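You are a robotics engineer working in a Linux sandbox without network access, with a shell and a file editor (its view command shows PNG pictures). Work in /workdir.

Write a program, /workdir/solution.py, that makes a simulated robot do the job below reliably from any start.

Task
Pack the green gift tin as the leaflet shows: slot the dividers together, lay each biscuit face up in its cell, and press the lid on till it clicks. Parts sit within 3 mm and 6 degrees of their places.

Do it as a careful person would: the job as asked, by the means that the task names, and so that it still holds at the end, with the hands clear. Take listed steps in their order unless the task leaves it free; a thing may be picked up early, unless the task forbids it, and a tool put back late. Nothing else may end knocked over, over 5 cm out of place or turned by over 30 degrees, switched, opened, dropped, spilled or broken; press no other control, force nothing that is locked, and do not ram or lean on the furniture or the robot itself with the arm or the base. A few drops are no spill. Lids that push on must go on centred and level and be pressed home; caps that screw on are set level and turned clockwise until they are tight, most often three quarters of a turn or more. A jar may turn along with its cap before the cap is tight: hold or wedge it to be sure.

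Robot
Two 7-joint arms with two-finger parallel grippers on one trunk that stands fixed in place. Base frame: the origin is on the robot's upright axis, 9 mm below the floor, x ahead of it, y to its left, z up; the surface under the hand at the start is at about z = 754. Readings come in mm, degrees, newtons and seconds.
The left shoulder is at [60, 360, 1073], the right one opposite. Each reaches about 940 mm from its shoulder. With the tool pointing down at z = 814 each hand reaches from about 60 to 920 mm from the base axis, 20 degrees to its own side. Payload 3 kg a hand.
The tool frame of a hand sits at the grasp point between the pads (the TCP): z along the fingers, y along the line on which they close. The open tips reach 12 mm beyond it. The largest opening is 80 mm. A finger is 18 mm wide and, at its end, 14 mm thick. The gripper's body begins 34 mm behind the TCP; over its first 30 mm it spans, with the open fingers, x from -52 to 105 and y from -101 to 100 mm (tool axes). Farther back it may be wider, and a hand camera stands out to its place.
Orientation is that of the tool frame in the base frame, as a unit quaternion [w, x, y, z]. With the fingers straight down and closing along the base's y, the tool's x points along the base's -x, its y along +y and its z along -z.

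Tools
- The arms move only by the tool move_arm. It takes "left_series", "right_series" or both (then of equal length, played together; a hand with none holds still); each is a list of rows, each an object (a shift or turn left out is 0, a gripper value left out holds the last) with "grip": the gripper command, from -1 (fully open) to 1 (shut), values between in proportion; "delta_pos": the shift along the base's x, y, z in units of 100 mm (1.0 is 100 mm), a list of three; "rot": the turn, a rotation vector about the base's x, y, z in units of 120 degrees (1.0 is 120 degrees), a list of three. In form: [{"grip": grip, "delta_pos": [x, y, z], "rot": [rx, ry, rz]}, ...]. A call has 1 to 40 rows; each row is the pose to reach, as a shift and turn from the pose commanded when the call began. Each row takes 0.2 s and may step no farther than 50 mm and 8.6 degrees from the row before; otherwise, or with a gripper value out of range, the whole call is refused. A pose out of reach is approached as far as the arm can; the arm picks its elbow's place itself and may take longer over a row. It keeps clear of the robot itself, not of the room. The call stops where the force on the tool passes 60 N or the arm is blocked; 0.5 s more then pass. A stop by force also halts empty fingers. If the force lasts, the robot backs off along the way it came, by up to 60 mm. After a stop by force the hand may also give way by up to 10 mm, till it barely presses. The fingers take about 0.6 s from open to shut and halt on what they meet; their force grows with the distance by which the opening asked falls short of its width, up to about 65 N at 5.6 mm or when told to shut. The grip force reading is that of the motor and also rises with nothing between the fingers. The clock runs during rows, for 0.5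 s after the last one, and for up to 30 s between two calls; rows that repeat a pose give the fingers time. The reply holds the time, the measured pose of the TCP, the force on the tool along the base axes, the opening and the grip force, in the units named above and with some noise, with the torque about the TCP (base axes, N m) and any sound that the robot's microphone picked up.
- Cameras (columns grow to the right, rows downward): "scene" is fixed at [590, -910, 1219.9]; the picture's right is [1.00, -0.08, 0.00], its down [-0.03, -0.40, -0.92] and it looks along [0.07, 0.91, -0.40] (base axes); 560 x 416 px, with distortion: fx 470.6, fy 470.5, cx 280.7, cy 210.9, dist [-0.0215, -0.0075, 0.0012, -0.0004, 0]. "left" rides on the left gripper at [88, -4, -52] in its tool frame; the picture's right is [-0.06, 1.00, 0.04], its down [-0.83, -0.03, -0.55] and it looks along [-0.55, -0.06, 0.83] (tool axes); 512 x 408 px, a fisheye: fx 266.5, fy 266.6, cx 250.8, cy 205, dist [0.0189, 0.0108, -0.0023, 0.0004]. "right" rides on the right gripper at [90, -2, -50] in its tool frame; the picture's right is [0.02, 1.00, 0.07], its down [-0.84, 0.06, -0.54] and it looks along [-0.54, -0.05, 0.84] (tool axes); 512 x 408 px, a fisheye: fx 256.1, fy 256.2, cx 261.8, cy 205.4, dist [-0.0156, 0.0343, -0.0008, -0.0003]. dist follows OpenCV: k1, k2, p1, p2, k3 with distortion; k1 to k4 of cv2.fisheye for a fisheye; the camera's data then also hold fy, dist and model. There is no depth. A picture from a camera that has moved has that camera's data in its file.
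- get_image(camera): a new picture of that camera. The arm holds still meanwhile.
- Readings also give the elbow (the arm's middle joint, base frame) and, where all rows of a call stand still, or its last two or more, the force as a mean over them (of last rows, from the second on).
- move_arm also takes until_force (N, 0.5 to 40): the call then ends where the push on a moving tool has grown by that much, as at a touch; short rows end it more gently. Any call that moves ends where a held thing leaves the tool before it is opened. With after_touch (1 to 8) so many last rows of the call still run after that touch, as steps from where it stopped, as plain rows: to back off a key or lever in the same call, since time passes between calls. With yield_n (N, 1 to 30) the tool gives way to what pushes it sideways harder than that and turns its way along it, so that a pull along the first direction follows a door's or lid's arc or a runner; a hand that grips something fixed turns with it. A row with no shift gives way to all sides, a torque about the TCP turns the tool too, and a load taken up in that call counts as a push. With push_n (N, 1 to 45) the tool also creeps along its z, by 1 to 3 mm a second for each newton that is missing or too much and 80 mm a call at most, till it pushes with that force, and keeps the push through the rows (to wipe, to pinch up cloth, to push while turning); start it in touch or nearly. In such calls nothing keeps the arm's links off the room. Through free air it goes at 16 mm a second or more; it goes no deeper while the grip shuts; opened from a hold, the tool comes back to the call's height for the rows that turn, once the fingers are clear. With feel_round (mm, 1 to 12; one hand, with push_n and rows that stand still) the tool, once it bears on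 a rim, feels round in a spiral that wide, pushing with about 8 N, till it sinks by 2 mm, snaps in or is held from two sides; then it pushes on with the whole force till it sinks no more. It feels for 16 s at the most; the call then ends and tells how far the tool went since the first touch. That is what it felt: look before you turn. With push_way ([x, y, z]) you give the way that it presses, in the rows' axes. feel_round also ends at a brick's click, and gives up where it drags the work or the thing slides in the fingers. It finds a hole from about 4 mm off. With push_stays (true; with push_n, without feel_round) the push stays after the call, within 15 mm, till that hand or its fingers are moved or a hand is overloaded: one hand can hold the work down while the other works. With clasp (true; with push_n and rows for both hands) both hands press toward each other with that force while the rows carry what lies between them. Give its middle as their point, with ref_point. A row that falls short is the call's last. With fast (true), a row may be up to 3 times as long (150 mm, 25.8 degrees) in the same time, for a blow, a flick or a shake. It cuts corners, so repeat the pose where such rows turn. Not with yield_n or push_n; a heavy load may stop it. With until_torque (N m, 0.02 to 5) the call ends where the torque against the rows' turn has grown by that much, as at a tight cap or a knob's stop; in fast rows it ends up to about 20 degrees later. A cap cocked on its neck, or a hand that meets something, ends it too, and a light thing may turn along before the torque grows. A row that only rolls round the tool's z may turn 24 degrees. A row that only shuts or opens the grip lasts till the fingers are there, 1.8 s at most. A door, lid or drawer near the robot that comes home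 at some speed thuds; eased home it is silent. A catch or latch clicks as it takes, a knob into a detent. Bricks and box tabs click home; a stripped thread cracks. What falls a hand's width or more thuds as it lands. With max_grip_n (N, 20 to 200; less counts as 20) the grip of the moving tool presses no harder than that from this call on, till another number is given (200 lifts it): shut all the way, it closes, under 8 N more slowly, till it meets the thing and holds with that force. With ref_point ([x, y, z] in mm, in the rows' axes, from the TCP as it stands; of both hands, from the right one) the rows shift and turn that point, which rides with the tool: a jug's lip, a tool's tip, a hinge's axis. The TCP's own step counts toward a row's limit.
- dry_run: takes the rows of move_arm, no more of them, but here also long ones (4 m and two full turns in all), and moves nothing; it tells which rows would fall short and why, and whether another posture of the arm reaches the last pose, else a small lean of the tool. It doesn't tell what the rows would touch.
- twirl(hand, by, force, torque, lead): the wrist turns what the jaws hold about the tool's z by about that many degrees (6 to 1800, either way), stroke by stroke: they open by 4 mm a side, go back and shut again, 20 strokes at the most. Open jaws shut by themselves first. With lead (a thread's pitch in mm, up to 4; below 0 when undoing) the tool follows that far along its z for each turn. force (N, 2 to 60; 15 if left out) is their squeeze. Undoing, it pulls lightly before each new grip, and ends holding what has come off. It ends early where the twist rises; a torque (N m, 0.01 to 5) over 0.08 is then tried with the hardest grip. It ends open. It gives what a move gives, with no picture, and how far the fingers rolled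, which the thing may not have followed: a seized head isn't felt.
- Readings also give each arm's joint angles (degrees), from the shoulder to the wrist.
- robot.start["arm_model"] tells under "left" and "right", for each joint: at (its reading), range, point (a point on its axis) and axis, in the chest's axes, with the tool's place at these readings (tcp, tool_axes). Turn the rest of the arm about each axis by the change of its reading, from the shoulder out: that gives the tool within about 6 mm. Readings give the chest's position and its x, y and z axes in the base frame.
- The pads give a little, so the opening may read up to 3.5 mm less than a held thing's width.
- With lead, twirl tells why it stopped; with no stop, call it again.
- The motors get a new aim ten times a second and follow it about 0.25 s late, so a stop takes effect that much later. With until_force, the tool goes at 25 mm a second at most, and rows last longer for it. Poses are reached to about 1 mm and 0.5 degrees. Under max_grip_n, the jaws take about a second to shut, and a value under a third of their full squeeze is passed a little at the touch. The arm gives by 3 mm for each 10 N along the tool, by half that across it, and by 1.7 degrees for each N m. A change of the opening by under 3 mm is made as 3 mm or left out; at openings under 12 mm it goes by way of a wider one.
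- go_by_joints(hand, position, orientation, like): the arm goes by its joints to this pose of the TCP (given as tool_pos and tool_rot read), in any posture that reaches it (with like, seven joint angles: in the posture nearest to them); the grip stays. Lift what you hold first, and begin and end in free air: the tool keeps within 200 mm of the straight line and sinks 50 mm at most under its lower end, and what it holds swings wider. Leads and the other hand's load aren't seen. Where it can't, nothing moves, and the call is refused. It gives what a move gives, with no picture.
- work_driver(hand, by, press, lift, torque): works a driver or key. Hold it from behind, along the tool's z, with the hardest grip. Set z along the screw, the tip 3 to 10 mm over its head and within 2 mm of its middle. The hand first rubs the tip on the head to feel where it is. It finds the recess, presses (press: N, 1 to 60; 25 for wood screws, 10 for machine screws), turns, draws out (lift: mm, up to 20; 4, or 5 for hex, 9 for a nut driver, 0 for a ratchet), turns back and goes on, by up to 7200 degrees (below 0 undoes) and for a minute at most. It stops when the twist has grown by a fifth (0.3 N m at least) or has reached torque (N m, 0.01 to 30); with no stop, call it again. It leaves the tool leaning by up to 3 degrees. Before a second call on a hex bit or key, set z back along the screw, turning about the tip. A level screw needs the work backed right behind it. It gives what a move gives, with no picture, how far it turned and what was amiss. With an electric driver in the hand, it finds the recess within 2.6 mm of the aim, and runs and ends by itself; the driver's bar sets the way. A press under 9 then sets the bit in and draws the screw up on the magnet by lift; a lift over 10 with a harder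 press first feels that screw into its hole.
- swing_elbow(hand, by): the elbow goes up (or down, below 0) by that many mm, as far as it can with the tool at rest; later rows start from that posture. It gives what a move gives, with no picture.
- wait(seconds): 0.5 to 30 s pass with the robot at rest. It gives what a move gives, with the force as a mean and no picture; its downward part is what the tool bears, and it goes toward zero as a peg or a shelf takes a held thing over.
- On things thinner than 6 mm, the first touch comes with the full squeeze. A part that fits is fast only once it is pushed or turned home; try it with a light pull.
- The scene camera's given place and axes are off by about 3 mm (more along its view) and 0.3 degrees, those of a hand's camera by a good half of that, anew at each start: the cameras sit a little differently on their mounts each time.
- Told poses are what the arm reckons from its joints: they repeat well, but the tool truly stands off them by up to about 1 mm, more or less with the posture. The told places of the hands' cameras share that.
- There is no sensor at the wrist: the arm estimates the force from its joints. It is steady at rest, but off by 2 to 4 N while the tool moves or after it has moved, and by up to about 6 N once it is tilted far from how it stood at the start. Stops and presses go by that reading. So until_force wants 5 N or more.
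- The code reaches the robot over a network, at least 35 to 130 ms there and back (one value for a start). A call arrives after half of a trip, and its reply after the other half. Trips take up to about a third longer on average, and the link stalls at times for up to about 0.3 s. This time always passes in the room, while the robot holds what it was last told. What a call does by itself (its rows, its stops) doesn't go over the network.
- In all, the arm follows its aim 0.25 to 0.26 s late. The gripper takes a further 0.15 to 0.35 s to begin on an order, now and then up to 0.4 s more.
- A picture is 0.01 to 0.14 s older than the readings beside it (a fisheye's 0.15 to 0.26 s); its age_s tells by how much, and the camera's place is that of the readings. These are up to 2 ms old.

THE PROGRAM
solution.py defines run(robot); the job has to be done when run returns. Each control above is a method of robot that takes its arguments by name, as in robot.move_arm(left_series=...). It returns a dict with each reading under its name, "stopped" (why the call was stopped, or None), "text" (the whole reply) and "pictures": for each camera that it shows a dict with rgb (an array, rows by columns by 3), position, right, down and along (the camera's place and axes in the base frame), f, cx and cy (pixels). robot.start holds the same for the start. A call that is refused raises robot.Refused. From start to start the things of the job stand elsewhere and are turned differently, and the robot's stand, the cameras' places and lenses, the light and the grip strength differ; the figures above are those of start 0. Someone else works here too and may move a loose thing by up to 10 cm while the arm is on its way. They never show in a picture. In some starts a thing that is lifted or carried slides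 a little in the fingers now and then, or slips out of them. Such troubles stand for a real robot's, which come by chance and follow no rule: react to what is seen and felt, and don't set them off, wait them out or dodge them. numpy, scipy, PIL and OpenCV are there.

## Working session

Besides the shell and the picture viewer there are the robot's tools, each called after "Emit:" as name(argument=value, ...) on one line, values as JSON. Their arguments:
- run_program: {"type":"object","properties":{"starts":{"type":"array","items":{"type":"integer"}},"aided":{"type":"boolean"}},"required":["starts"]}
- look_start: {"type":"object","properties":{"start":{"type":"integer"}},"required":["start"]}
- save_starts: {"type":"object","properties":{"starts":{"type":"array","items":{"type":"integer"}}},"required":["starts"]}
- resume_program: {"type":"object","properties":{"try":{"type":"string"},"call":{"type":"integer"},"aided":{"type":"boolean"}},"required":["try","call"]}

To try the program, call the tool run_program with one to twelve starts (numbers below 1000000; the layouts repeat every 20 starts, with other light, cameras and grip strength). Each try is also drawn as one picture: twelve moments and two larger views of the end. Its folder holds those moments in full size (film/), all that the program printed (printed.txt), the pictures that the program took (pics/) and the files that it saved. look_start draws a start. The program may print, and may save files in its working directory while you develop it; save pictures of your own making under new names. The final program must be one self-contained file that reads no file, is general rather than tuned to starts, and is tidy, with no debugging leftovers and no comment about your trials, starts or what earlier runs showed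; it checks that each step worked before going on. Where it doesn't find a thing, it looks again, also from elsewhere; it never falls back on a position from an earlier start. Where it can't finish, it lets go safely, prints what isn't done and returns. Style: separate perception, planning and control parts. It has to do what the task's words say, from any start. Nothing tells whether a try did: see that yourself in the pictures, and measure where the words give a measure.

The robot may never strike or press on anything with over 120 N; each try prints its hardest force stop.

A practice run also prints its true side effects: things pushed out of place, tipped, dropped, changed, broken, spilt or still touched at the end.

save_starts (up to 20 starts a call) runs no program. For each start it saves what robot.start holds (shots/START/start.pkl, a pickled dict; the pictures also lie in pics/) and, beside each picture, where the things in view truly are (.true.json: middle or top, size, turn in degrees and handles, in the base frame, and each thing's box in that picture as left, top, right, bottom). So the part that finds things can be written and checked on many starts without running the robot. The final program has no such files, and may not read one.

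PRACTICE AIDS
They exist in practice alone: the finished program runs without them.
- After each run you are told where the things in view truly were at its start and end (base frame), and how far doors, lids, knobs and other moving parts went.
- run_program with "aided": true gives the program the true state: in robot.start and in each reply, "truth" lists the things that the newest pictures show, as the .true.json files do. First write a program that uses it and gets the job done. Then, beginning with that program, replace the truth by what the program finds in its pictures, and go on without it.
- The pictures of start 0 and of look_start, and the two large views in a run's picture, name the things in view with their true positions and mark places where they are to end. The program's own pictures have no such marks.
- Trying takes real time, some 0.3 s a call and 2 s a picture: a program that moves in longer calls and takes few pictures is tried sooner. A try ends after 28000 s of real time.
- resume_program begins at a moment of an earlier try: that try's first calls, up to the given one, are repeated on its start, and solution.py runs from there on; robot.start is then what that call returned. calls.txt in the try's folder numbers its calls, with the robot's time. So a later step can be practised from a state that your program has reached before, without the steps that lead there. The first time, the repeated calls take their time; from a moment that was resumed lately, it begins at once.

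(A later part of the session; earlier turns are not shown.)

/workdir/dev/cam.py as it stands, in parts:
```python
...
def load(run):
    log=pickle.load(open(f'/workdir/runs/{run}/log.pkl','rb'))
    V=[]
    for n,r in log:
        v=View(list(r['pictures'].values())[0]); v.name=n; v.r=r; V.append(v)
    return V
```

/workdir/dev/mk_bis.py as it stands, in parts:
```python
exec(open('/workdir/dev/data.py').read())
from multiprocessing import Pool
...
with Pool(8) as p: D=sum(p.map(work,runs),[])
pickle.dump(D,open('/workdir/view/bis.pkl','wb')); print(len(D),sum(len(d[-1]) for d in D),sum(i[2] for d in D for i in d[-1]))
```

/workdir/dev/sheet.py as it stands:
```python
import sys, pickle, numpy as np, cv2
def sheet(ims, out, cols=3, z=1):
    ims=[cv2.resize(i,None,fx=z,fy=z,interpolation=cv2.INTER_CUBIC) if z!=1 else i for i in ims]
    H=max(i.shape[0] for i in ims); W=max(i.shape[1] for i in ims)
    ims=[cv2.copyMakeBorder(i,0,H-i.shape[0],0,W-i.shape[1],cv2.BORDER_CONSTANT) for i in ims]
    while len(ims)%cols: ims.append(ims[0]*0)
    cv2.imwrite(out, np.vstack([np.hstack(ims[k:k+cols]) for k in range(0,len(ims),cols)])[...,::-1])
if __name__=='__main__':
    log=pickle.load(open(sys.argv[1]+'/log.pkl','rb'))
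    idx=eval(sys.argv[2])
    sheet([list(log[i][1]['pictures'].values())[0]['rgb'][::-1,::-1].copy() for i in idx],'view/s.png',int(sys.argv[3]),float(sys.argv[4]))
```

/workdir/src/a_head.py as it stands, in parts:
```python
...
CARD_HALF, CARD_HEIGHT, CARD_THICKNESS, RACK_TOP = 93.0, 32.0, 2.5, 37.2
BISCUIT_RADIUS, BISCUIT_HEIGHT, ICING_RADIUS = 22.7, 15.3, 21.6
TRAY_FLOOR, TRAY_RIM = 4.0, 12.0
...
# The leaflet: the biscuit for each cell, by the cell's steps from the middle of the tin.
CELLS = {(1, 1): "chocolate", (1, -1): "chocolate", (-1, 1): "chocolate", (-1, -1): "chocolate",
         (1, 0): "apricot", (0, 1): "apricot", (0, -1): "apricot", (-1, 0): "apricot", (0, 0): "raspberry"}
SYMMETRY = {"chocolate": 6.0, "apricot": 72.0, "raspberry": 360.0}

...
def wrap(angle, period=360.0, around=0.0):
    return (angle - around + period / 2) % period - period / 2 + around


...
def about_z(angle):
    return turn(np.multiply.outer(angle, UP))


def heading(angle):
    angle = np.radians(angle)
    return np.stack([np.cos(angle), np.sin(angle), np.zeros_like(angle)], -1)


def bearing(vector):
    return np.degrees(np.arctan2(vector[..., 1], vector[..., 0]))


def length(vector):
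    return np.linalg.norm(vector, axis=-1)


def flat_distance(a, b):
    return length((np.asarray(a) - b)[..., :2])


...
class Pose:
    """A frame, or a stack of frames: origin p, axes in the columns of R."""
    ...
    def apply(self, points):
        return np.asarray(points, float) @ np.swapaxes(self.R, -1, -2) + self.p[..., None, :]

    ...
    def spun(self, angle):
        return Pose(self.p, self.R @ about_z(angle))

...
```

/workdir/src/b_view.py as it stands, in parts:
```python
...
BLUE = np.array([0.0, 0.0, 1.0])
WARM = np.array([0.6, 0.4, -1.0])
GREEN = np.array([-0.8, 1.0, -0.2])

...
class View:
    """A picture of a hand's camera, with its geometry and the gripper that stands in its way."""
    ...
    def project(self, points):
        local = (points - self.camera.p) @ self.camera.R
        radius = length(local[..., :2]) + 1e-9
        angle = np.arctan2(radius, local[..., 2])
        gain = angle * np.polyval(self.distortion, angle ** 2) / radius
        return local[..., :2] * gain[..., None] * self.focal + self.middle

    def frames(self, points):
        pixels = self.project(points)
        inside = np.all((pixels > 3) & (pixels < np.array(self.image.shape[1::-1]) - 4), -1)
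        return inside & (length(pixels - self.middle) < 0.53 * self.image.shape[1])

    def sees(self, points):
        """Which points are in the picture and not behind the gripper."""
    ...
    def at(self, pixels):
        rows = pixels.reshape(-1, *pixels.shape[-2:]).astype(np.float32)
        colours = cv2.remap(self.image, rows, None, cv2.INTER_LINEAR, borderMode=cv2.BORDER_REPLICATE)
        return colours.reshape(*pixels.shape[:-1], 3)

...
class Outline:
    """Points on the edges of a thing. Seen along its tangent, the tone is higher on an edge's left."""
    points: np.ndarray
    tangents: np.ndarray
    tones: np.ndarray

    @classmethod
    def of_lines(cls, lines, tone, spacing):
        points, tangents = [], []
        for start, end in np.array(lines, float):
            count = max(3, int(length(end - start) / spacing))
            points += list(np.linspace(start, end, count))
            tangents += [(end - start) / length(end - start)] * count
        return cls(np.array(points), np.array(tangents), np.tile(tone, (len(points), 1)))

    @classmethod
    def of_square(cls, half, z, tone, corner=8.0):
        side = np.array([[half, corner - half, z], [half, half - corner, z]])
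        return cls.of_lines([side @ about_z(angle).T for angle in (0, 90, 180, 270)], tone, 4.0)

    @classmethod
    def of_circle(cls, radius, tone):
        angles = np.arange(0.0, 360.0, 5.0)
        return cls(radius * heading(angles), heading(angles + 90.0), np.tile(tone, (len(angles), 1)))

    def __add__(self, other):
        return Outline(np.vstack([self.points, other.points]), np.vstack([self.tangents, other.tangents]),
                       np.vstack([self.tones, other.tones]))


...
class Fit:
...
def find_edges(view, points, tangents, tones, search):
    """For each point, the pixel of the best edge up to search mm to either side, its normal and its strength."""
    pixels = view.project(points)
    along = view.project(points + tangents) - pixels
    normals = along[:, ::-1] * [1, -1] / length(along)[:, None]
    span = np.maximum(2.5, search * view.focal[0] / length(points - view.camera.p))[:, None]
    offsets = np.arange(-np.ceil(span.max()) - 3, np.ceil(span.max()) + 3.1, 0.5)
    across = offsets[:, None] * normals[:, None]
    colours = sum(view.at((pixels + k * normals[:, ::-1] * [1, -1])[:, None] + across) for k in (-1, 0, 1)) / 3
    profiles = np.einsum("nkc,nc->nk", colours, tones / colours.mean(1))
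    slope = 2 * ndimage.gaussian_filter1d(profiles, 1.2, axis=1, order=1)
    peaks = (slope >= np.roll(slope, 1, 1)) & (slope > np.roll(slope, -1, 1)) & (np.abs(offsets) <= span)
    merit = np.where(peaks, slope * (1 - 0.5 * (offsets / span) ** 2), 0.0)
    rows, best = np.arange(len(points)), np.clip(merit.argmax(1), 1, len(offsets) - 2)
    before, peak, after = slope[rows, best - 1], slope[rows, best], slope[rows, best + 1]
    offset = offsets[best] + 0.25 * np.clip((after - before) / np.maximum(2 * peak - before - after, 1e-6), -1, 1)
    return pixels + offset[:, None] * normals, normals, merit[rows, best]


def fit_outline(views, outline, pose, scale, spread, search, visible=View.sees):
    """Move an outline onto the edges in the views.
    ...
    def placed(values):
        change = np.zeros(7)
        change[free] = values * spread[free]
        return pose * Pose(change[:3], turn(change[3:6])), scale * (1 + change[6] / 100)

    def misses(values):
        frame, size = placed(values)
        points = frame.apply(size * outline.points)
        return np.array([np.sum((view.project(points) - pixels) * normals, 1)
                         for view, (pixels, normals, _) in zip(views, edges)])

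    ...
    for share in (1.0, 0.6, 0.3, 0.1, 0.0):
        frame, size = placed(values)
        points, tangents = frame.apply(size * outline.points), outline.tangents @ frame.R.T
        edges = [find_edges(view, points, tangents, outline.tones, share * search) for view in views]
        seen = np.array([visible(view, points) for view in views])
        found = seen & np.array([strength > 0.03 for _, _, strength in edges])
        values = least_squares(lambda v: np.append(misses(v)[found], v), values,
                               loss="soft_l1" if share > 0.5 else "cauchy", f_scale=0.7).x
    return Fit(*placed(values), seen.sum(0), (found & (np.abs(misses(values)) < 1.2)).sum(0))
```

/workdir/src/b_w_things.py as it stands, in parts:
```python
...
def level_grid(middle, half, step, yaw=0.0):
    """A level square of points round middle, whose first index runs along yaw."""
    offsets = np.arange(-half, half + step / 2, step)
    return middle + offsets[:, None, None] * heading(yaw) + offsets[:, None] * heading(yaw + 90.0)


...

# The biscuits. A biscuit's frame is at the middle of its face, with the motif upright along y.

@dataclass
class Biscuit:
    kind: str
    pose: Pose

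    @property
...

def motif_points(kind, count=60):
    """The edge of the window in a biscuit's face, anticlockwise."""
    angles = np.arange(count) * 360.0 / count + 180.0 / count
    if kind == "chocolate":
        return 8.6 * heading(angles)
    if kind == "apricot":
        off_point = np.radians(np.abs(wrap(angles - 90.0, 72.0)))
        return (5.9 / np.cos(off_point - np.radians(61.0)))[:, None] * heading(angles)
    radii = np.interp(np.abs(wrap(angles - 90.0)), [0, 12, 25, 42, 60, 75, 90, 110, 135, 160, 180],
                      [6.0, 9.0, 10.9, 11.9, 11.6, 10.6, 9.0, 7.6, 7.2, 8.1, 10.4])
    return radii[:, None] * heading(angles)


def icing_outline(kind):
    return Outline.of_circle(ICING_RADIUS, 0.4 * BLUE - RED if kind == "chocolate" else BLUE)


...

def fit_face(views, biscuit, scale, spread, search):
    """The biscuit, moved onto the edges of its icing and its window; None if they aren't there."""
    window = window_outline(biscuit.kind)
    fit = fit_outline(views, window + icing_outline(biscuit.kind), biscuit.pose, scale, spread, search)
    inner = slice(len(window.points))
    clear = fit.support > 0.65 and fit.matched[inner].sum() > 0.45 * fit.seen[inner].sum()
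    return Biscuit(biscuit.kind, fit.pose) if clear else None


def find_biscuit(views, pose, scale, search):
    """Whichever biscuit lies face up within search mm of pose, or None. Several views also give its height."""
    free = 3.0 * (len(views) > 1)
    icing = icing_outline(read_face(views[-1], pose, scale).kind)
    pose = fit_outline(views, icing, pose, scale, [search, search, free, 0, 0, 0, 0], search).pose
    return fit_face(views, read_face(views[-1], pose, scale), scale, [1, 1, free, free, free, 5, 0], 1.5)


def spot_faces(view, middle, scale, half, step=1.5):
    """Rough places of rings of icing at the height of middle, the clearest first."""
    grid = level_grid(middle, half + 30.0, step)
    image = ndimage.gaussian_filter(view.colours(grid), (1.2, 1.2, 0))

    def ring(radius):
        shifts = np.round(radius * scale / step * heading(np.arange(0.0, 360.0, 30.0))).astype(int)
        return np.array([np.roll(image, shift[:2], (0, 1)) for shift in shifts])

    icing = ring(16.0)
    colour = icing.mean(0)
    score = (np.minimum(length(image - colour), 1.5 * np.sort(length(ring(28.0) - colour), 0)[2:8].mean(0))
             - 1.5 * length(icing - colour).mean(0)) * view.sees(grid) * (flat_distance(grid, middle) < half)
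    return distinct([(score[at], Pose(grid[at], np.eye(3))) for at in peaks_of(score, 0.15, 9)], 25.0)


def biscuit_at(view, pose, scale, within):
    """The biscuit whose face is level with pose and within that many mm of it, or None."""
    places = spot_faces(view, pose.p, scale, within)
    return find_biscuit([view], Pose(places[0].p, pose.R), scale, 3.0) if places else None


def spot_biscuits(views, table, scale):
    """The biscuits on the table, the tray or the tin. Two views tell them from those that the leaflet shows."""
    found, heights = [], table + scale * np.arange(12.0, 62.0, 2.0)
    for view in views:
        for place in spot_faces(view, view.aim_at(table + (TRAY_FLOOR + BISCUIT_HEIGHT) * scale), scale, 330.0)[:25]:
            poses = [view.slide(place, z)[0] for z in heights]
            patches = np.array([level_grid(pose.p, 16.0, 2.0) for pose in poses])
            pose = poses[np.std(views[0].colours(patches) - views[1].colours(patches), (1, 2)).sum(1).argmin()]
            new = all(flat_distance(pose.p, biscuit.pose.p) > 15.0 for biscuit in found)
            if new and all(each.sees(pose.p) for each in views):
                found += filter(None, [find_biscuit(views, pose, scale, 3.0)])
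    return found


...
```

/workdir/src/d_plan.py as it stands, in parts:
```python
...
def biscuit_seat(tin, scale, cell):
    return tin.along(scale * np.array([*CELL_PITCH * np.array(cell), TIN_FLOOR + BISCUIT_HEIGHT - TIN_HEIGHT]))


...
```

View /workdir/view/mean.png

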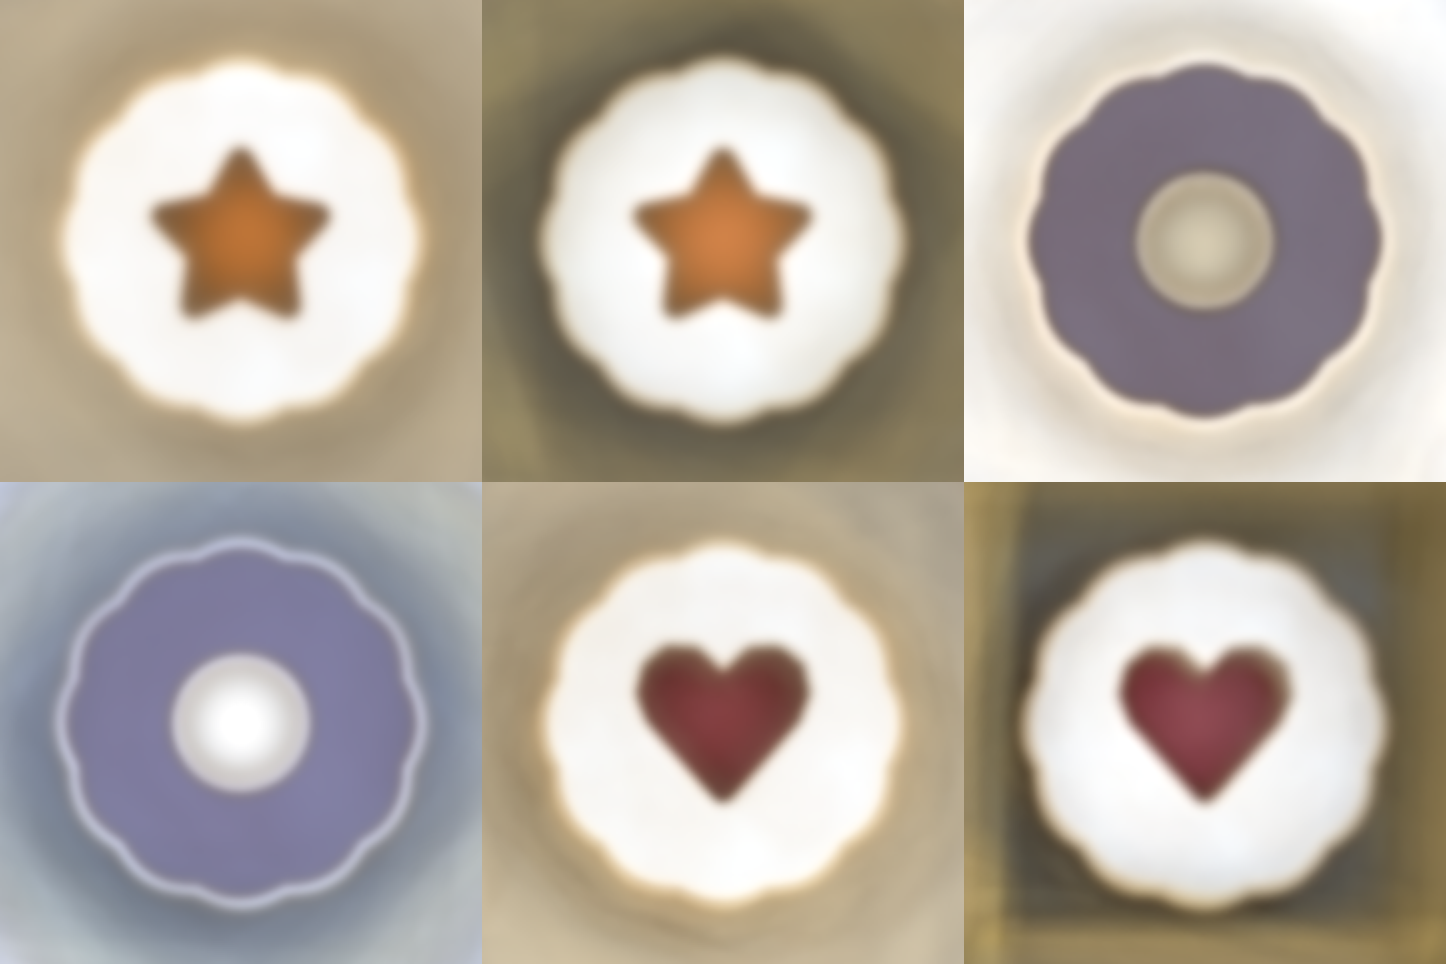

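```bash
cd /workdir && python3 - <<'EOF'
p='src/b_w_things.py'; s=open(p).read()
a=s.index('def icing_outline'); b=s.index('def fit_face')
s=s[:a]+'''def icing_tone(kind):
    return COCOA if kind == "chocolate" else BLUE


def icing_outline(kind):
    angles = np.arange(0.0, 360.0, 3.75)
    radii = ICING_RADIUS + 0.5 * np.cos(np.radians(SCALLOPS * angles))
    return Outline.of_loop(radii[:, None] * heading(angles), icing_tone(kind))


def window_outline(kind):
    return Outline.of_loop(motif_points(kind), -icing_tone(kind))


def read_face(view, pose, scale):
    """The kind of the biscuit whose face is about at pose, and the face turned to its motif or its scallops."""
    angles, radii = bearing(motif_points("chocolate")), np.append(np.arange(1.0, 19.0), ICING_RADIUS - 0.4)
    colours = view.colours(pose.apply(scale * np.multiply.outer(radii, heading(angles))))
    colours -= np.median(colours[radii > 13.5], (0, 1))
    red, green, blue = np.median(colours[radii < 5.5], (0, 1))
    if red - green < 0.2 and green > -0.27:
        scallops = (colours[-1] @ COCOA) @ heading(SCALLOPS * angles)
        return Biscuit("chocolate", pose.spun(bearing(scallops) / SCALLOPS))
    kind = "apricot" if green - blue > -0.15 * blue else "raspberry"
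    opening = np.clip(colours[radii < 14.5, :, 2] / min(0.5 * blue, -0.1), 0, 1).sum(0)
    shape = length(motif_points(kind))
    harmonics = np.fft.rfft(opening) * np.conj(np.fft.rfft(shape)) * (np.arange(len(shape) // 2 + 1) > 1)
    return Biscuit(kind, pose.spun(wrap(np.argmax(np.fft.irfft(harmonics, 360)), SYMMETRY[kind])))


'''+s[b:]
a=s.index('def biscuit_at'); b=s.index('def spot_biscuits')
s=s[:a]+'''def biscuit_at(view, pose, scale, within):
    """The biscuit whose face is level with pose and within that many mm of it, or None."""
    middles = level_grid(pose.p, within, 1.5, pose.yaw).reshape(-1, 1, 1, 3)
    rings = scale * np.multiply.outer([2.5, 5.0, 14.5, 18.5], heading(np.arange(0.0, 360.0, 30.0)))
    warmth = view.colours((middles + rings).reshape(len(middles), -1, 3)).reshape(-1, 2, 24, 3) @ WARM
    middle = middles[np.argmax(warmth.mean(2) @ [1, -1] - warmth[:, 1].std(1))].ravel()
    return find_biscuit([view], Pose(middle, pose.R), scale, 3.0)


'''+s[b:]
open(p,'w').write(s)
p='src/b_view.py'; s=open(p).read()
a=s.index('    @classmethod\n    def of_circle'); b=s.index('    def __add__')
s=s[:a]+'''    @classmethod
    def of_loop(cls, points, tone):
        tangents = np.roll(points, -1, 0) - np.roll(points, 1, 0)
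        return cls(points, tangents / length(tangents)[:, None], np.tile(tone, (len(points), 1)))

'''+s[b:]
s=s.replace('GREEN = np','COCOA = np.array([-0.3, -0.9, 0.9])\nGREEN = np')
open(p,'w').write(s)
p='src/a_head.py'; s=open(p).read()
s=s.replace('BISCUIT_RADIUS, BISCUIT_HEIGHT, ICING_RADIUS = 22.7, 15.3, 21.6','BISCUIT_RADIUS, BISCUIT_HEIGHT, ICING_RADIUS, SCALLOPS = 22.7, 15.3, 21.6, 12').replace('"chocolate": 6.0','"chocolate": 360.0 / SCALLOPS')
open(p,'w').write(s)
EOF
cat > dev/t_at.py <<'EOF'
exec(open('/workdir/dev/data.py').read())
from multiprocessing import Pool
D=pickle.load(open('view/bis.pkl','rb'))
def work(k):
    run,i,pic,mount,op,err,sc,T,items=D[k]; rng=np.random.default_rng(k); out=[]
    v=View(pic,mount,op,err)
    for kind,pose,intin,d in items:
        g=Pose(pose.p+np.append(rng.uniform(-7,7,2),0),about_z(rng.uniform(0,360)))
        b=biscuit_at(v,g,sc,12.)
        out.append((k,kind,bool(intin),d,b and b.kind,b and flat_distance(b.pose.p,pose.p),b and wrap(b.pose.yaw-pose.yaw,SYMMETRY[kind]),pose))
    if T and k%3==0:
        for c in CELLS:
            s=biscuit_seat(T,sc,c)
            if v.sees(s.apply(34*heading(np.arange(0,360,30.)))).all() and length(s.p-v.camera.p)<280 and all(flat_distance(s.p,it[1].p)>35 for it in items):
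                b=biscuit_at(v,s,sc,12.); out.append((k,None,True,0,b and b.kind,0,0,s))
    return out
with Pool(2) as p: R=sum(p.map(work,range(len(D))),[])
bad=[r for r in R if r[1]!=r[4] or (r[1] and (r[5]>2.6 or abs(r[6])>5))]
for kind in ('chocolate','apricot','raspberry',None):
  for it in (False,True):
    r=[x for x in R if x[1]==kind and x[2]==it]; g=[x for x in r if x[4]==kind]
    if r: print(kind,it,len(r),'miss',sum(x[4] is None for x in r),'wrong',sum(x[4] not in (None,kind) for x in r),np.percentile([x[5] for x in g],[50,95,100]),np.percentile([abs(x[6]) for x in g],[50,95,99,100]))
ims=[]
for r in bad[:40]:
    run,i,pic,mount,op,err,sc,T,items=D[r[0]]; v=View(pic,mount,op,err); im=v.at(v.project(level_grid(r[-1].p,34,.4)))-15
    im=(255*np.clip(im/np.percentile(im,99.5),0,1)).astype(np.uint8).copy()
    cv2.putText(im,'%s %d d%d'%(run[-3:],i,r[3]),(2,12),0,.4,(0,255,0)); cv2.putText(im,'%s>%s %.1f %.0f'%(str(r[1])[0],str(r[4])[0],r[5] or 0,r[6] or 0),(2,165),0,.4,(0,255,0)); ims.append(im)
print(len(bad)); sheet(ims,'view/bad.png',8)
EOF
time python3 dev/t_at.py
```

```text
chocolate False 149 miss 3 wrong 1 [0.97 4.23 8.39] [0.35 2.06 4.86 5.82]
chocolate True 737 miss 321 wrong 0 [0.98 2.63 5.05] [ 1.27  6.82 10.65 11.3 ]
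apricot False 338 miss 59 wrong 5 [1.29 3.8  9.16] [1.87 5.2  6.91 9.06]
apricot True 452 miss 180 wrong 0 [1.25 3.15 5.63] [1.55 4.4  5.12 5.46]
raspberry False 100 miss 3 wrong 9 [1.57 3.29 4.81] [0.52 1.51 2.32 2.74]
raspberry True 54 miss 24 wrong 1 [1.09 2.49 3.04] [0.34 1.19 1.29 1.32]
None True 930 miss 930 wrong 0 [0. 0. 0.] [0. 0. 0. 0.]
785
real	0m45.346s
user	1m26.267s
sys	0m0.367s
```

View /workdir/view/bad.png

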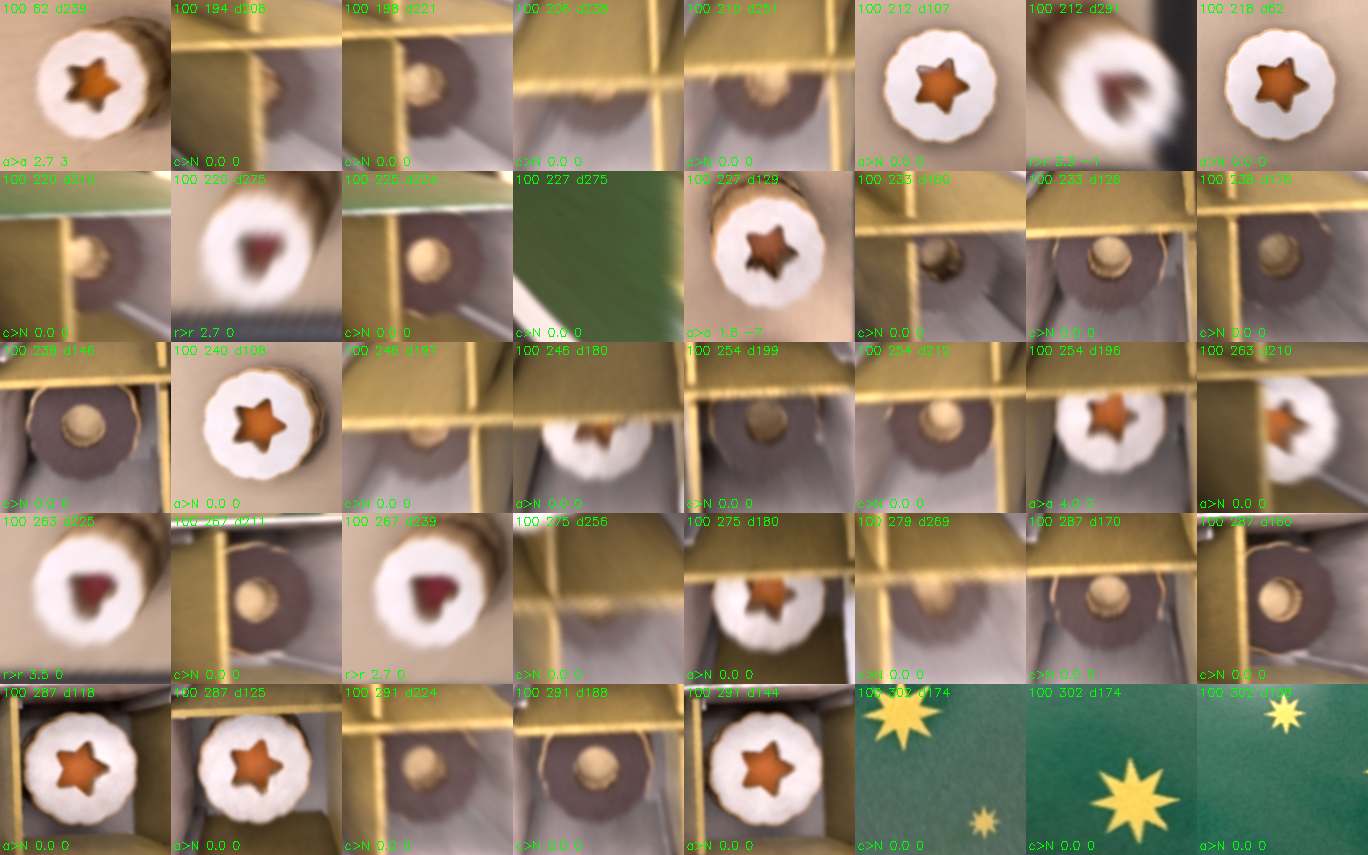

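```bash
cd /workdir && python3 - <<'EOF'
p='src/b_w_things.py'; s=open(p).read()
a=s.index('def read_face'); b=s.index('def fit_face')
s=s[:a]+'''def read_face(view, pose, scale):
    """The kind of the biscuit whose face is about at pose, and the face turned to its motif and its scallops."""
    angles, radii = bearing(motif_points("chocolate")), np.append(np.arange(1.0, 19.0), ICING_RADIUS - 0.2)
    colours = view.colours(pose.apply(scale * np.multiply.outer(radii, heading(angles))))
    colours -= np.median(colours[radii > 13.5], (0, 1))
    red, green, blue = np.median(colours[radii < 5.5], (0, 1))
    jam = red - green > 0.2 or green < -0.27
    kind = "chocolate" if not jam else "apricot" if green - blue > 0.58 * (red - green) else "raspberry"
    spin = bearing((colours[-1] @ icing_tone(kind)) @ heading(SCALLOPS * angles)) / SCALLOPS
    if jam:
        window = np.clip(colours[radii < 14.5, :, 2] / min(0.5 * blue, -0.1), 0, 1).sum(0)
        harmonics = np.fft.rfft(window) * np.conj(np.fft.rfft(length(motif_points(kind))))
        harmonics[:2] = 0.0
        uprights = np.argmax(np.fft.irfft(harmonics, 360)) + np.arange(0.0, 360.0, SYMMETRY[kind])
        spin = min(uprights, key=lambda upright: abs(wrap(upright - spin, 360.0 / SCALLOPS)))
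    return Biscuit(kind, pose.spun(spin))


'''+s[b:]
open(p,'w').write(s)
p='dev/t_at.py'; s=open(p).read()
s=s.replace("        g=Pose(","        if flat_distance(pose.p,v.camera.p)>d*(.45 if intin else .65) or np.median(v.colours(level_grid(pose.p,20,4))@GREEN)>.3: continue\n        g=Pose(")
open(p,'w').write(s)
EOF
time python3 dev/t_at.py
python3 - <<'EOF'
exec(open('/workdir/dev/data.py').read())
D=pickle.load(open('view/bis.pkl','rb')); cols={}
for run,i,pic,mount,op,err,sc,T,items in D:
    v=View(pic,mount,op,err)
    for kind,pose,intin,d in items:
        if kind=='chocolate' or flat_distance(pose.p,v.camera.p)>d*(.45 if intin else .65) or np.median(v.colours(level_grid(pose.p,20,4))@GREEN)>.3: continue
        g=level_grid(pose.p,20*sc,sc); c=v.colours(g); r=flat_distance(g,pose.p)/sc
        cols.setdefault(kind,[]).append(np.median(c[r<5],0)-np.median(c[(r>13.5)&(r<18)],0))
for k,c in cols.items():
    r,g,b=np.array(c).T; print(k); print(np.percentile(np.c_[(g-b)/-b,(g-b)/(r-g),r/b,(r+g)/b],[0,1,5,50,95,99,100],axis=0).T)
EOF
```

```text
chocolate False 57 miss 1 wrong 0 [0.74 2.16 7.89] [0.32 1.74 3.51 5.43]
chocolate True 131 miss 0 wrong 0 [0.71 1.68 2.82] [ 1.71  9.12 12.05 12.55]
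apricot False 95 miss 30 wrong 0 [1.01 2.02 3.32] [0.29 0.76 0.94 1.  ]
apricot True 76 miss 26 wrong 0 [1.02 2.63 3.59] [0.4  1.13 1.22 1.23]
raspberry False 24 miss 0 wrong 0 [1.29 1.93 2.25] [0.56 1.02 1.1  1.12]
raspberry True 6 miss 0 wrong 0 [1.17 2.46 2.56] [0.27 0.34 0.35 0.35]
None True 930 miss 930 wrong 0 [0. 0. 0.] [0. 0. 0. 0.]
95
apricot
[[0.26 0.3  0.34 0.48 0.67 0.7  0.72]
 [0.55 0.66 0.79 1.29 2.93 3.27 3.97]
 [0.07 0.07 0.08 0.16 0.27 0.3  0.38]
 [0.37 0.38 0.42 0.65 0.9  0.99 1.12]]
raspberry
[[-0.23 -0.23 -0.22 -0.11  0.12  0.18  0.2 ]
 [-0.32 -0.31 -0.3  -0.19  0.26  0.38  0.41]
 [ 0.32  0.34  0.38  0.5   0.58  0.59  0.59]
 [ 1.12  1.15  1.29  1.62  1.74  1.75  1.75]]
real	0m19.689s
user	0m34.895s
sys	0m0.413s
```

View /workdir/view/bad.png

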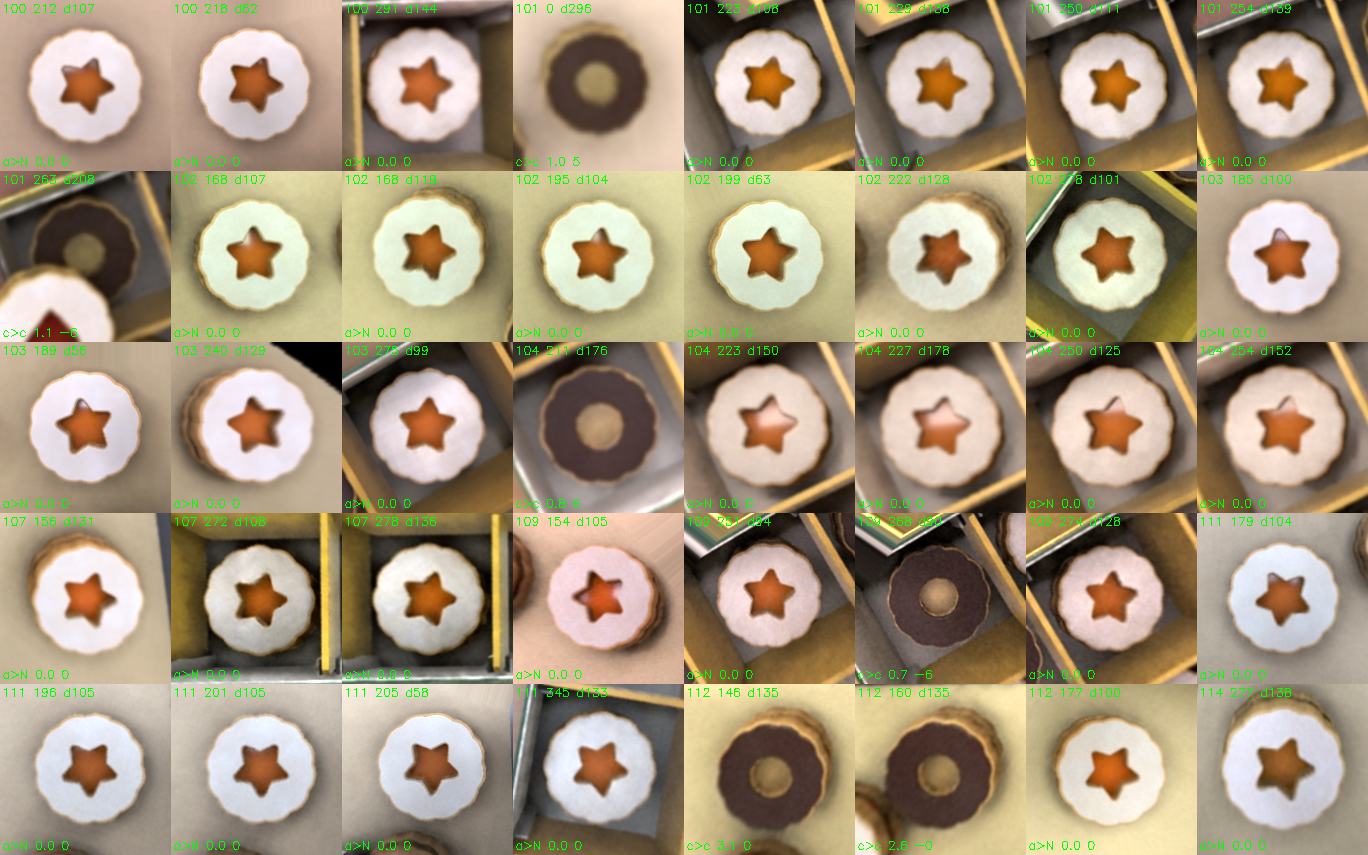

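```bash
cd /workdir && cat > dev/t_cal.py <<'EOF'
exec(open('/workdir/dev/data.py').read())
D=pickle.load(open('view/bis.pkl','rb')); acc={}
for run,i,pic,mount,op,err,sc,T,items in D:
    v=View(pic,mount,op,err)
    for kind,pose,intin,d in items:
        if flat_distance(pose.p,v.camera.p)>d*(.45 if intin else .65) or np.median(v.colours(level_grid(pose.p,20,4))@GREEN)>.3: continue
        o=window_outline(kind)+icing_outline(kind)
        f=fit_outline([v],o,pose,sc,[2,2,0,0,0,1,0],2.0)
        P=f.pose.apply(sc*o.points); px,n,st=find_edges(v,P,o.tangents@f.pose.R.T,o.tones,1.2)
        off=np.sum((px-v.project(P))*n,1)*d/v.focal[0]/sc
        acc.setdefault((kind,bool(d>170)),[]).append((off,f.support,f.matched[:60].mean()))
np.set_printoptions(precision=1,linewidth=250)
for k in sorted(acc):
    off=np.array([a[0] for a in acc[k]]); m=np.median(off,0)
    print(k,len(off),'support',np.percentile([a[1] for a in acc[k]],[0,10,50])*100,'win',np.percentile([a[2] for a in acc[k]],[0,10,50])*100,'icing inward',m[60:].reshape(12,8).mean(0),'spread',np.percentile(np.median(off[:,60:],1),[5,95]))
    print('  ',m[:60].reshape(5,12).mean(0) if k[0]!='raspberry' else m[15:45])
print(length(motif_points('apricot'))[:12])
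EOF
python3 dev/t_cal.py
```

```text
('apricot', False) 100 support [42.9 55.7 73.1] win [ 3.3 23.2 52.5] icing inward [-0.  -0.1 -0.3 -0.3 -0.3 -0.3 -0.3 -0.1] spread [-0.6  0.2]
   [-0.6 -0.6 -0.3 -0.3 -0.6 -0.6 -0.6 -0.7 -0.8 -0.8 -0.7 -0.6]
('apricot', True) 71 support [59.  82.7 98.7] win [53.3 76.7 96.7] icing inward [-0.2 -0.3 -0.5 -0.6 -0.6 -0.6 -0.5 -0.3] spread [-0.7 -0.3]
   [-0.6 -0.5 -0.1 -0.1 -0.5 -0.5 -0.6 -0.7 -0.9 -1.  -0.7 -0.6]
('chocolate', False) 124 support [  0.6  93.8 100. ] win [  0. 100. 100.] icing inward [0.3 0.3 0.1 0.1 0.1 0.1 0.1 0.3] spread [-0.3  0.5]
   [-0.1 -0.1 -0.1 -0.1 -0.1 -0.1 -0.1 -0.1 -0.1 -0.1 -0.1 -0.1]
('chocolate', True) 64 support [63.5 76.2 97.1] win [ 71.7  84.3 100. ] icing inward [0.8 0.7 0.6 0.5 0.4 0.5 0.6 0.8] spread [0.2 1. ]
   [-0.1 -0.1 -0.1 -0.1 -0.1 -0.1 -0.1 -0.1 -0.1 -0.1 -0.  -0.1]
('raspberry', False) 18 support [78.2 90.2 99. ] win [ 86.7  87.8 100. ] icing inward [ 0.  -0.1 -0.2 -0.3 -0.2 -0.3 -0.2 -0.1] spread [-0.4  0. ]
   [-0.1  0.2  0.2  0.1  0.1 -0.2 -0.3 -0.3 -0.5 -0.4 -0.4 -0.4 -0.3 -0.3 -0.3 -0.2 -0.1 -0.1 -0.   0.1  0.1  0.1  0.   0.1  0.2  0.1  0.   0.1  0.1  0.3]
('raspberry', True) 12 support [ 89.7  93.7 100. ] win [100. 100. 100.] icing inward [-0.3 -0.4 -0.6 -0.6 -0.6 -0.6 -0.5 -0.4] spread [-0.7 -0.4]
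   [ 0.1  0.6  0.6  0.5  0.4  0.2  0.  -0.1 -0.3 -0.2 -0.2 -0.2 -0.1 -0.1 -0.1  0.   0.1  0.2  0.2  0.4  0.4  0.4  0.3  0.4  0.5  0.4  0.2  0.3  0.4  0.7]
[ 8.5  9.6 11.1 11.1  9.6  8.5  7.7  7.1  6.7  6.7  7.1  7.7]
```

```bash
cd /workdir && python3 - <<'EOF'
p='src/b_w_things.py'; s=open(p).read()
s=s.replace("(5.9 / np.cos(off_point - np.radians(61.0)))","(6.9 / np.cos(off_point - np.radians(57.0)))").replace("return 8.6 * heading","return 8.7 * heading")
s=s.replace("[6.0, 9.0, 10.9, 11.9, 11.6, 10.6, 9.0, 7.6, 7.2, 8.1, 10.4]","[6.0, 8.6, 10.8, 12.2, 12.0, 10.9, 9.2, 7.6, 7.1, 8.0, 10.0]")
a=s.index('def icing_tone'); b=s.index('def fit_face')
s=s[:a]+'''def icing_outline(kind):
    radius, tone = ICINGS[kind]
    angles = np.arange(0.0, 360.0, 3.75)
    return Outline.of_loop((radius + 0.4 * heading(SCALLOPS * angles)[:, :1]) * heading(angles), tone)


def window_outline(kind):
    return Outline.of_loop(motif_points(kind), -ICINGS[kind][1])


def ring_colours(view, pose, radii):
    return view.colours(pose.apply(np.multiply.outer(radii, heading(SPOKES))))


def likely_kinds(view, pose, scale):
    """What the biscuit whose face is about at pose may be, by the colour of its window; the likeliest first."""
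    window, icing = (ring_colours(view, pose, scale * np.arange(inner, inner + 5.0)) for inner in (1.0, 14.0))
    red, green, blue = np.median(window, (0, 1)) - np.median(icing, (0, 1))
    if red - green < 0.2 and green > -0.27:
        return ["chocolate", "apricot"]
    return ["apricot", "raspberry"] if green - blue > -0.23 * blue else ["raspberry", "apricot"]


def turned_upright(view, pose, kind, scale):
    """The biscuit at pose, turned to its motif and to the scallops of its edge."""
    radius, tone = ICINGS[kind]
    edge = ring_colours(view, pose, scale * (radius - 0.3)) @ tone
    spin = bearing(edge @ heading(SCALLOPS * SPOKES)) / SCALLOPS
    if kind != "chocolate":
        face = ring_colours(view, pose, scale * np.arange(1.0, 16.0)) @ tone
        face = np.median(face[-2:]) - face
        window = np.clip(2 * face / max(np.median(face[:5]), 0.2), 0, 1).sum(0)
        harmonics = np.fft.rfft(window) * np.conj(np.fft.rfft(length(motif_points(kind))))
        harmonics[:2] = 0.0
        uprights = np.argmax(np.fft.irfft(harmonics, 360)) + np.arange(0.0, 360.0, SYMMETRY[kind])
        spin = min(uprights, key=lambda upright: abs(wrap(upright - spin, 360.0 / SCALLOPS)))
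    return Biscuit(kind, pose.spun(spin))


'''+s[b:]
a=s.index('    icing = icing_outline(read_face'); b=s.index('def spot_faces')
s=s[:a]+'''    for kind in likely_kinds(views[-1], pose, scale):
        face = fit_outline(views, icing_outline(kind), pose, scale, [search, search, free, 0, 0, 0, 0], search).pose
        biscuit = fit_face(views, turned_upright(views[-1], face, kind, scale), scale, [1, 1, *[free] * 3, 5, 0], 1.5)
        if biscuit:
            return biscuit
    return None


'''+s[b:]
a=s.index('def motif_points'); b=s.index('def icing_outline')
t=s[a:b].replace("kind, count=60","kind").replace("    angles = np.arange(count) * 360.0 / count + 180.0 / count\n","").replace("angles","SPOKES")
s=s[:a]+t+s[b:]
s=s.replace('''upright along y.

''','''upright along y.

ICINGS = {"chocolate": (21.3, COCOA), "apricot": (21.9, BLUE), "raspberry": (21.9, BLUE)}
SPOKES = np.arange(3.0, 360.0, 6.0)


''')
open(p,'w').write(s)
p='src/a_head.py'; s=open(p).read()
s=s.replace('ICING_RADIUS, SCALLOPS = 22.7, 15.3, 21.6, 12','SCALLOPS = 22.7, 15.3, 12')
open(p,'w').write(s)
p='src/b_view.py'; s=open(p).read()
s=s.replace("    return Fit(*placed(values), seen.sum(0), (found & (np.abs(misses(values)) < 1.2)).sum(0))",
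"    allowed = [np.maximum(1.2, 0.5 * view.pixels_per_mm(points)) for view in views]\n    return Fit(*placed(values), seen.sum(0), (found & (np.abs(misses(values)) < allowed)).sum(0))")
s=s.replace("search * view.focal[0] / length(points - view.camera.p))","search * view.pixels_per_mm(points))")
s=s.replace("    def frames(","    def pixels_per_mm(self, points):\n        return self.focal[0] / length(points - self.camera.p)\n\n    def frames(")
open(p,'w').write(s)
EOF
python3 dev/t_cal.py; python3 dev/t_at.py
```

```text
('apricot', False) 100 support [66.  78.1 99.4] win [ 86.7  96.7 100. ] icing inward [ 0.1  0.  -0.1 -0.1  0.  -0.  -0.   0. ] spread [-0.4  0.4]
   [-0.1 -0.2  0.2  0.2 -0.2 -0.1 -0.   0.  -0.  -0.   0.  -0. ]
('apricot', True) 71 support [ 93.6 100.  100. ] win [ 98.3 100.  100. ] icing inward [-0.1 -0.1 -0.2 -0.2 -0.2 -0.2 -0.2 -0.1] spread [-0.4  0. ]
   [-0.  -0.1  0.4  0.4 -0.1  0.   0.1  0.1 -0.1 -0.1  0.   0. ]
('chocolate', False) 124 support [  1.3  84.1 100. ] win [  0.   96.7 100. ] icing inward [-0.  -0.1 -0.1 -0.1 -0.  -0.1 -0.1 -0.1] spread [-0.5  0.2]
   [ 0. -0. -0. -0. -0. -0. -0. -0. -0. -0. -0. -0.]
('chocolate', True) 64 support [ 71.2  86.9 100. ] win [ 71.7  83.8 100. ] icing inward [0.4 0.4 0.3 0.3 0.2 0.3 0.3 0.4] spread [-0.1  0.7]
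   [0.  0.  0.  0.  0.  0.  0.  0.  0.  0.1 0.1 0.1]
('raspberry', False) 18 support [ 88.5  99.  100. ] win [ 95. 100. 100.] icing inward [0.2 0.1 0.1 0.  0.1 0.1 0.1 0.1] spread [-0.2  0.3]
   [-0.3 -0.   0.  -0.   0.1 -0.1 -0.1 -0.  -0.2 -0.1 -0.1 -0.1 -0.1 -0.  -0.1 -0.1  0.   0.  -0.   0.1  0.1  0.  -0.1  0.1  0.1  0.1 -0.1 -0.  -0.1  0. ]
('raspberry', True) 12 support [100. 100. 100.] win [100. 100. 100.] icing inward [-0.1 -0.2 -0.3 -0.3 -0.3 -0.3 -0.2 -0.2] spread [-0.4 -0.1]
   [-0.1  0.3  0.3  0.3  0.3  0.2  0.2  0.1 -0.   0.1  0.2  0.1  0.2  0.2  0.2  0.3  0.3  0.3  0.3  0.4  0.5  0.4  0.3  0.4  0.4  0.4  0.2  0.2  0.3  0.5]
[ 9.3 10.3 11.7 11.7 10.3  9.3  8.5  8.   7.6  7.6  8.   8.5]
chocolate False 57 miss 3 wrong 0 [0.71 2.01 7.73] [0.35 0.78 2.29 3.7 ]
chocolate True 131 miss 0 wrong 0 [0.72 1.74 2.84] [0.45 6.84 9.3  9.78]
apricot False 95 miss 0 wrong 0 [0.9  1.9  3.27] [0.28 0.65 1.38 1.62]
apricot True 76 miss 0 wrong 0 [0.95 2.23 3.47] [0.23 0.62 0.82 0.88]
raspberry False 24 miss 0 wrong 0 [1.25 1.97 2.25] [0.39 0.91 0.92 0.92]
raspberry True 6 miss 0 wrong 0 [1.25 2.44 2.55] [0.18 0.44 0.44 0.44]
None True 930 miss 930 wrong 0 [0. 0. 0.] [0. 0. 0. 0.]
27
```

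View /workdir/view/bad.png

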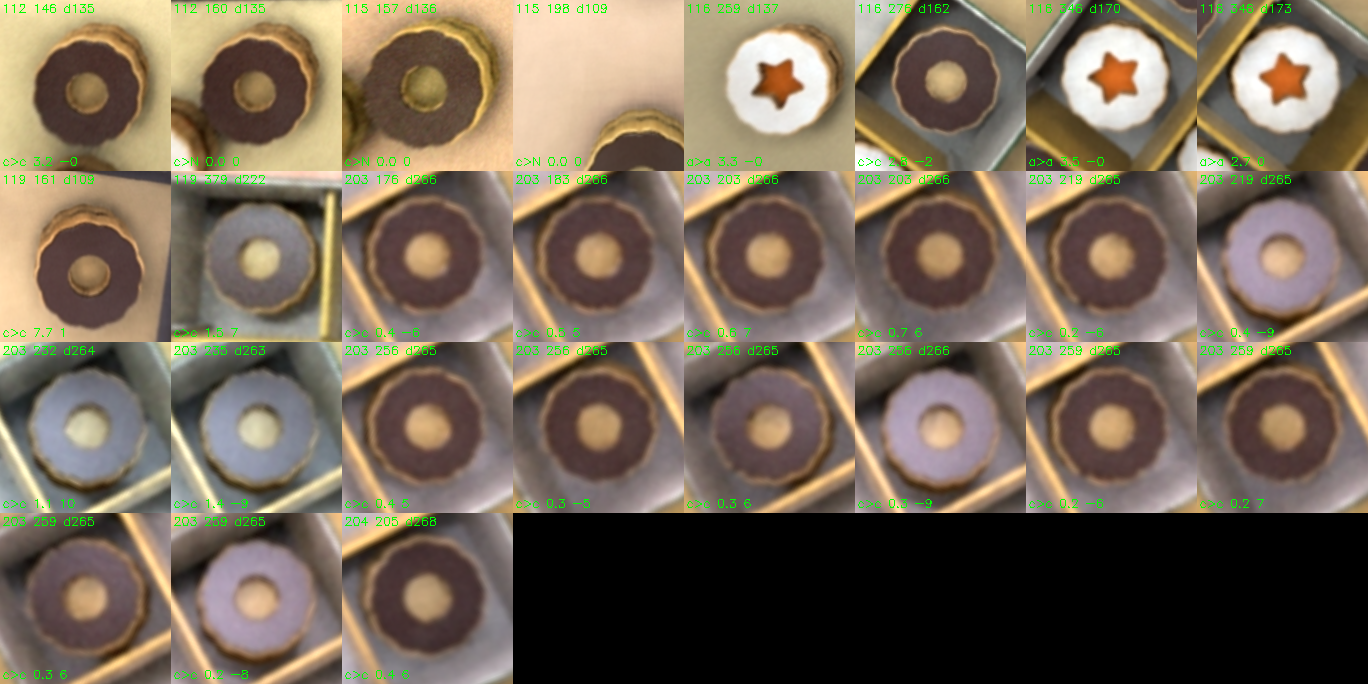

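```bash
cd /workdir && sed -i 's/scale \* (radius - 0.3)/scale * (radius - 1.0)/' src/b_w_things.py && python3 dev/t_at.py; sed -i 's/edge = ring_colours(view, pose, scale \* (radius - 1.0)) @ tone/edge = ring_colours(view, pose, scale * (radius - np.array([0.5, 1.0, 1.5]))).mean(0) @ tone/' src/b_w_things.py && python3 dev/t_at.py
```

```text
chocolate False 57 miss 2 wrong 0 [0.72 2.27 7.74] [0.43 1.11 2.43 3.77]
chocolate True 131 miss 0 wrong 0 [0.72 1.74 2.85] [0.48 6.78 9.21 9.64]
apricot False 95 miss 0 wrong 0 [0.9  1.9  3.27] [0.28 0.65 1.38 1.62]
apricot True 76 miss 0 wrong 0 [0.95 2.23 3.47] [0.23 0.62 0.82 0.88]
raspberry False 24 miss 0 wrong 0 [1.25 1.97 2.25] [0.39 0.91 0.92 0.92]
raspberry True 6 miss 0 wrong 0 [1.25 2.44 2.55] [0.18 0.44 0.44 0.44]
None True 930 miss 930 wrong 0 [0. 0. 0.] [0. 0. 0. 0.]
26
chocolate False 57 miss 2 wrong 0 [0.72 2.27 7.73] [0.4  0.82 2.29 3.79]
chocolate True 131 miss 0 wrong 0 [0.72 1.74 2.85] [0.47 6.81 9.28 9.65]
apricot False 95 miss 0 wrong 0 [0.9  1.9  3.27] [0.28 0.65 1.38 1.62]
apricot True 76 miss 0 wrong 0 [0.95 2.23 3.47] [0.23 0.62 0.82 0.88]
raspberry False 24 miss 0 wrong 0 [1.25 1.97 2.25] [0.39 0.91 0.92 0.92]
raspberry True 6 miss 0 wrong 0 [1.25 2.44 2.55] [0.18 0.44 0.44 0.44]
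None True 930 miss 930 wrong 0 [0. 0. 0.] [0. 0. 0. 0.]
27
```

```bash
cd /workdir && sed -i 's/edge = ring_colours(view, pose, scale \* (radius - np.array(\[0.5, 1.0, 1.5\]))).mean(0) @ tone/edge = ring_colours(view, pose, scale * (radius - 0.6)) @ tone/; s/\[1, 1, \*\[free\] \* 3, 5, 0\], 1.5)/[1, 1, *[free] * 3, 2, 2], 1.5)/' src/b_w_things.py && python3 dev/t_at.py; cat dev/t_spot.py
```

```text
chocolate False 57 miss 1 wrong 0 [0.79 2.26 7.9 ] [0.29 0.68 0.84 0.89]
chocolate True 131 miss 0 wrong 0 [0.74 1.75 2.87] [0.29 0.8  1.36 1.63]
apricot False 95 miss 0 wrong 0 [0.91 1.86 3.33] [0.24 0.59 0.71 0.72]
apricot True 76 miss 0 wrong 0 [0.94 2.24 3.46] [0.28 0.59 0.81 0.82]
raspberry False 24 miss 0 wrong 0 [1.28 1.97 2.28] [0.46 0.9  0.99 1.02]
raspberry True 6 miss 0 wrong 0 [1.27 2.43 2.53] [0.32 0.5  0.52 0.53]
None True 930 miss 930 wrong 0 [0. 0. 0.] [0. 0. 0. 0.]
8
exec(open('/workdir/dev/data.py').read())
import time
for run in RUNS:
    S=shots(run); T,sc=[tin_truth(s) for s in S if s.tag=='tin'][0]; z0=T.p[2]-40*sc
    sv=[s for s in S if s.tag=='survey']; s=min(sv,key=lambda s:abs(s.hand.p[1]-T.p[1])); v=V(s); t=time.time()
    f=spot_tin(v,788.,np.arange(.86,1.15,.04)); t1=time.time()
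    o='tin '+('%d %.2f'%(flat_distance(f.pose.p,T.p),f.support) if f else 'NONE')
    if f:
        g=measure_tin([v]+[V(q) for q in S if q.tag=='tin' and q.cam==s.cam],f); o+=' %s %.1f%% %.2f'%(g.pose.p-T.p,100*(g.scale/sc-1),g.support) if g else ' NOFIT'
    t2=time.time(); s=sv[0]; v=V(s)
    C=[c for c in spot_cards(v,z0+37*sc,sc) if outside_square(c.p,T,95*sc)>35]; ct=np.array([t['centre'] for t in sel(s.truth,'card div')])
    o+=' cards '+' '.join('%d'%(flat_distance(ct,p.p).min()) for p in C); t3=time.time()
    s=sv[1]; B=spot_biscuits([V(s),V([q for q in S if q.cam=='right'][0])],z0,sc); tb=sel(s.truth,'biscuit')
    o+=' B '+' '.join('%d/%d/%d'%(min(flat_distance(t['centre'],b.pose.p) for t in tb if b.kind in t['name']),b.pose.p[2]-z0-19.3*sc,b.pose.lean) for b in B)
    print(run[-3:],o,np.diff([t,t1,t2,t3,time.time()]).round())
```

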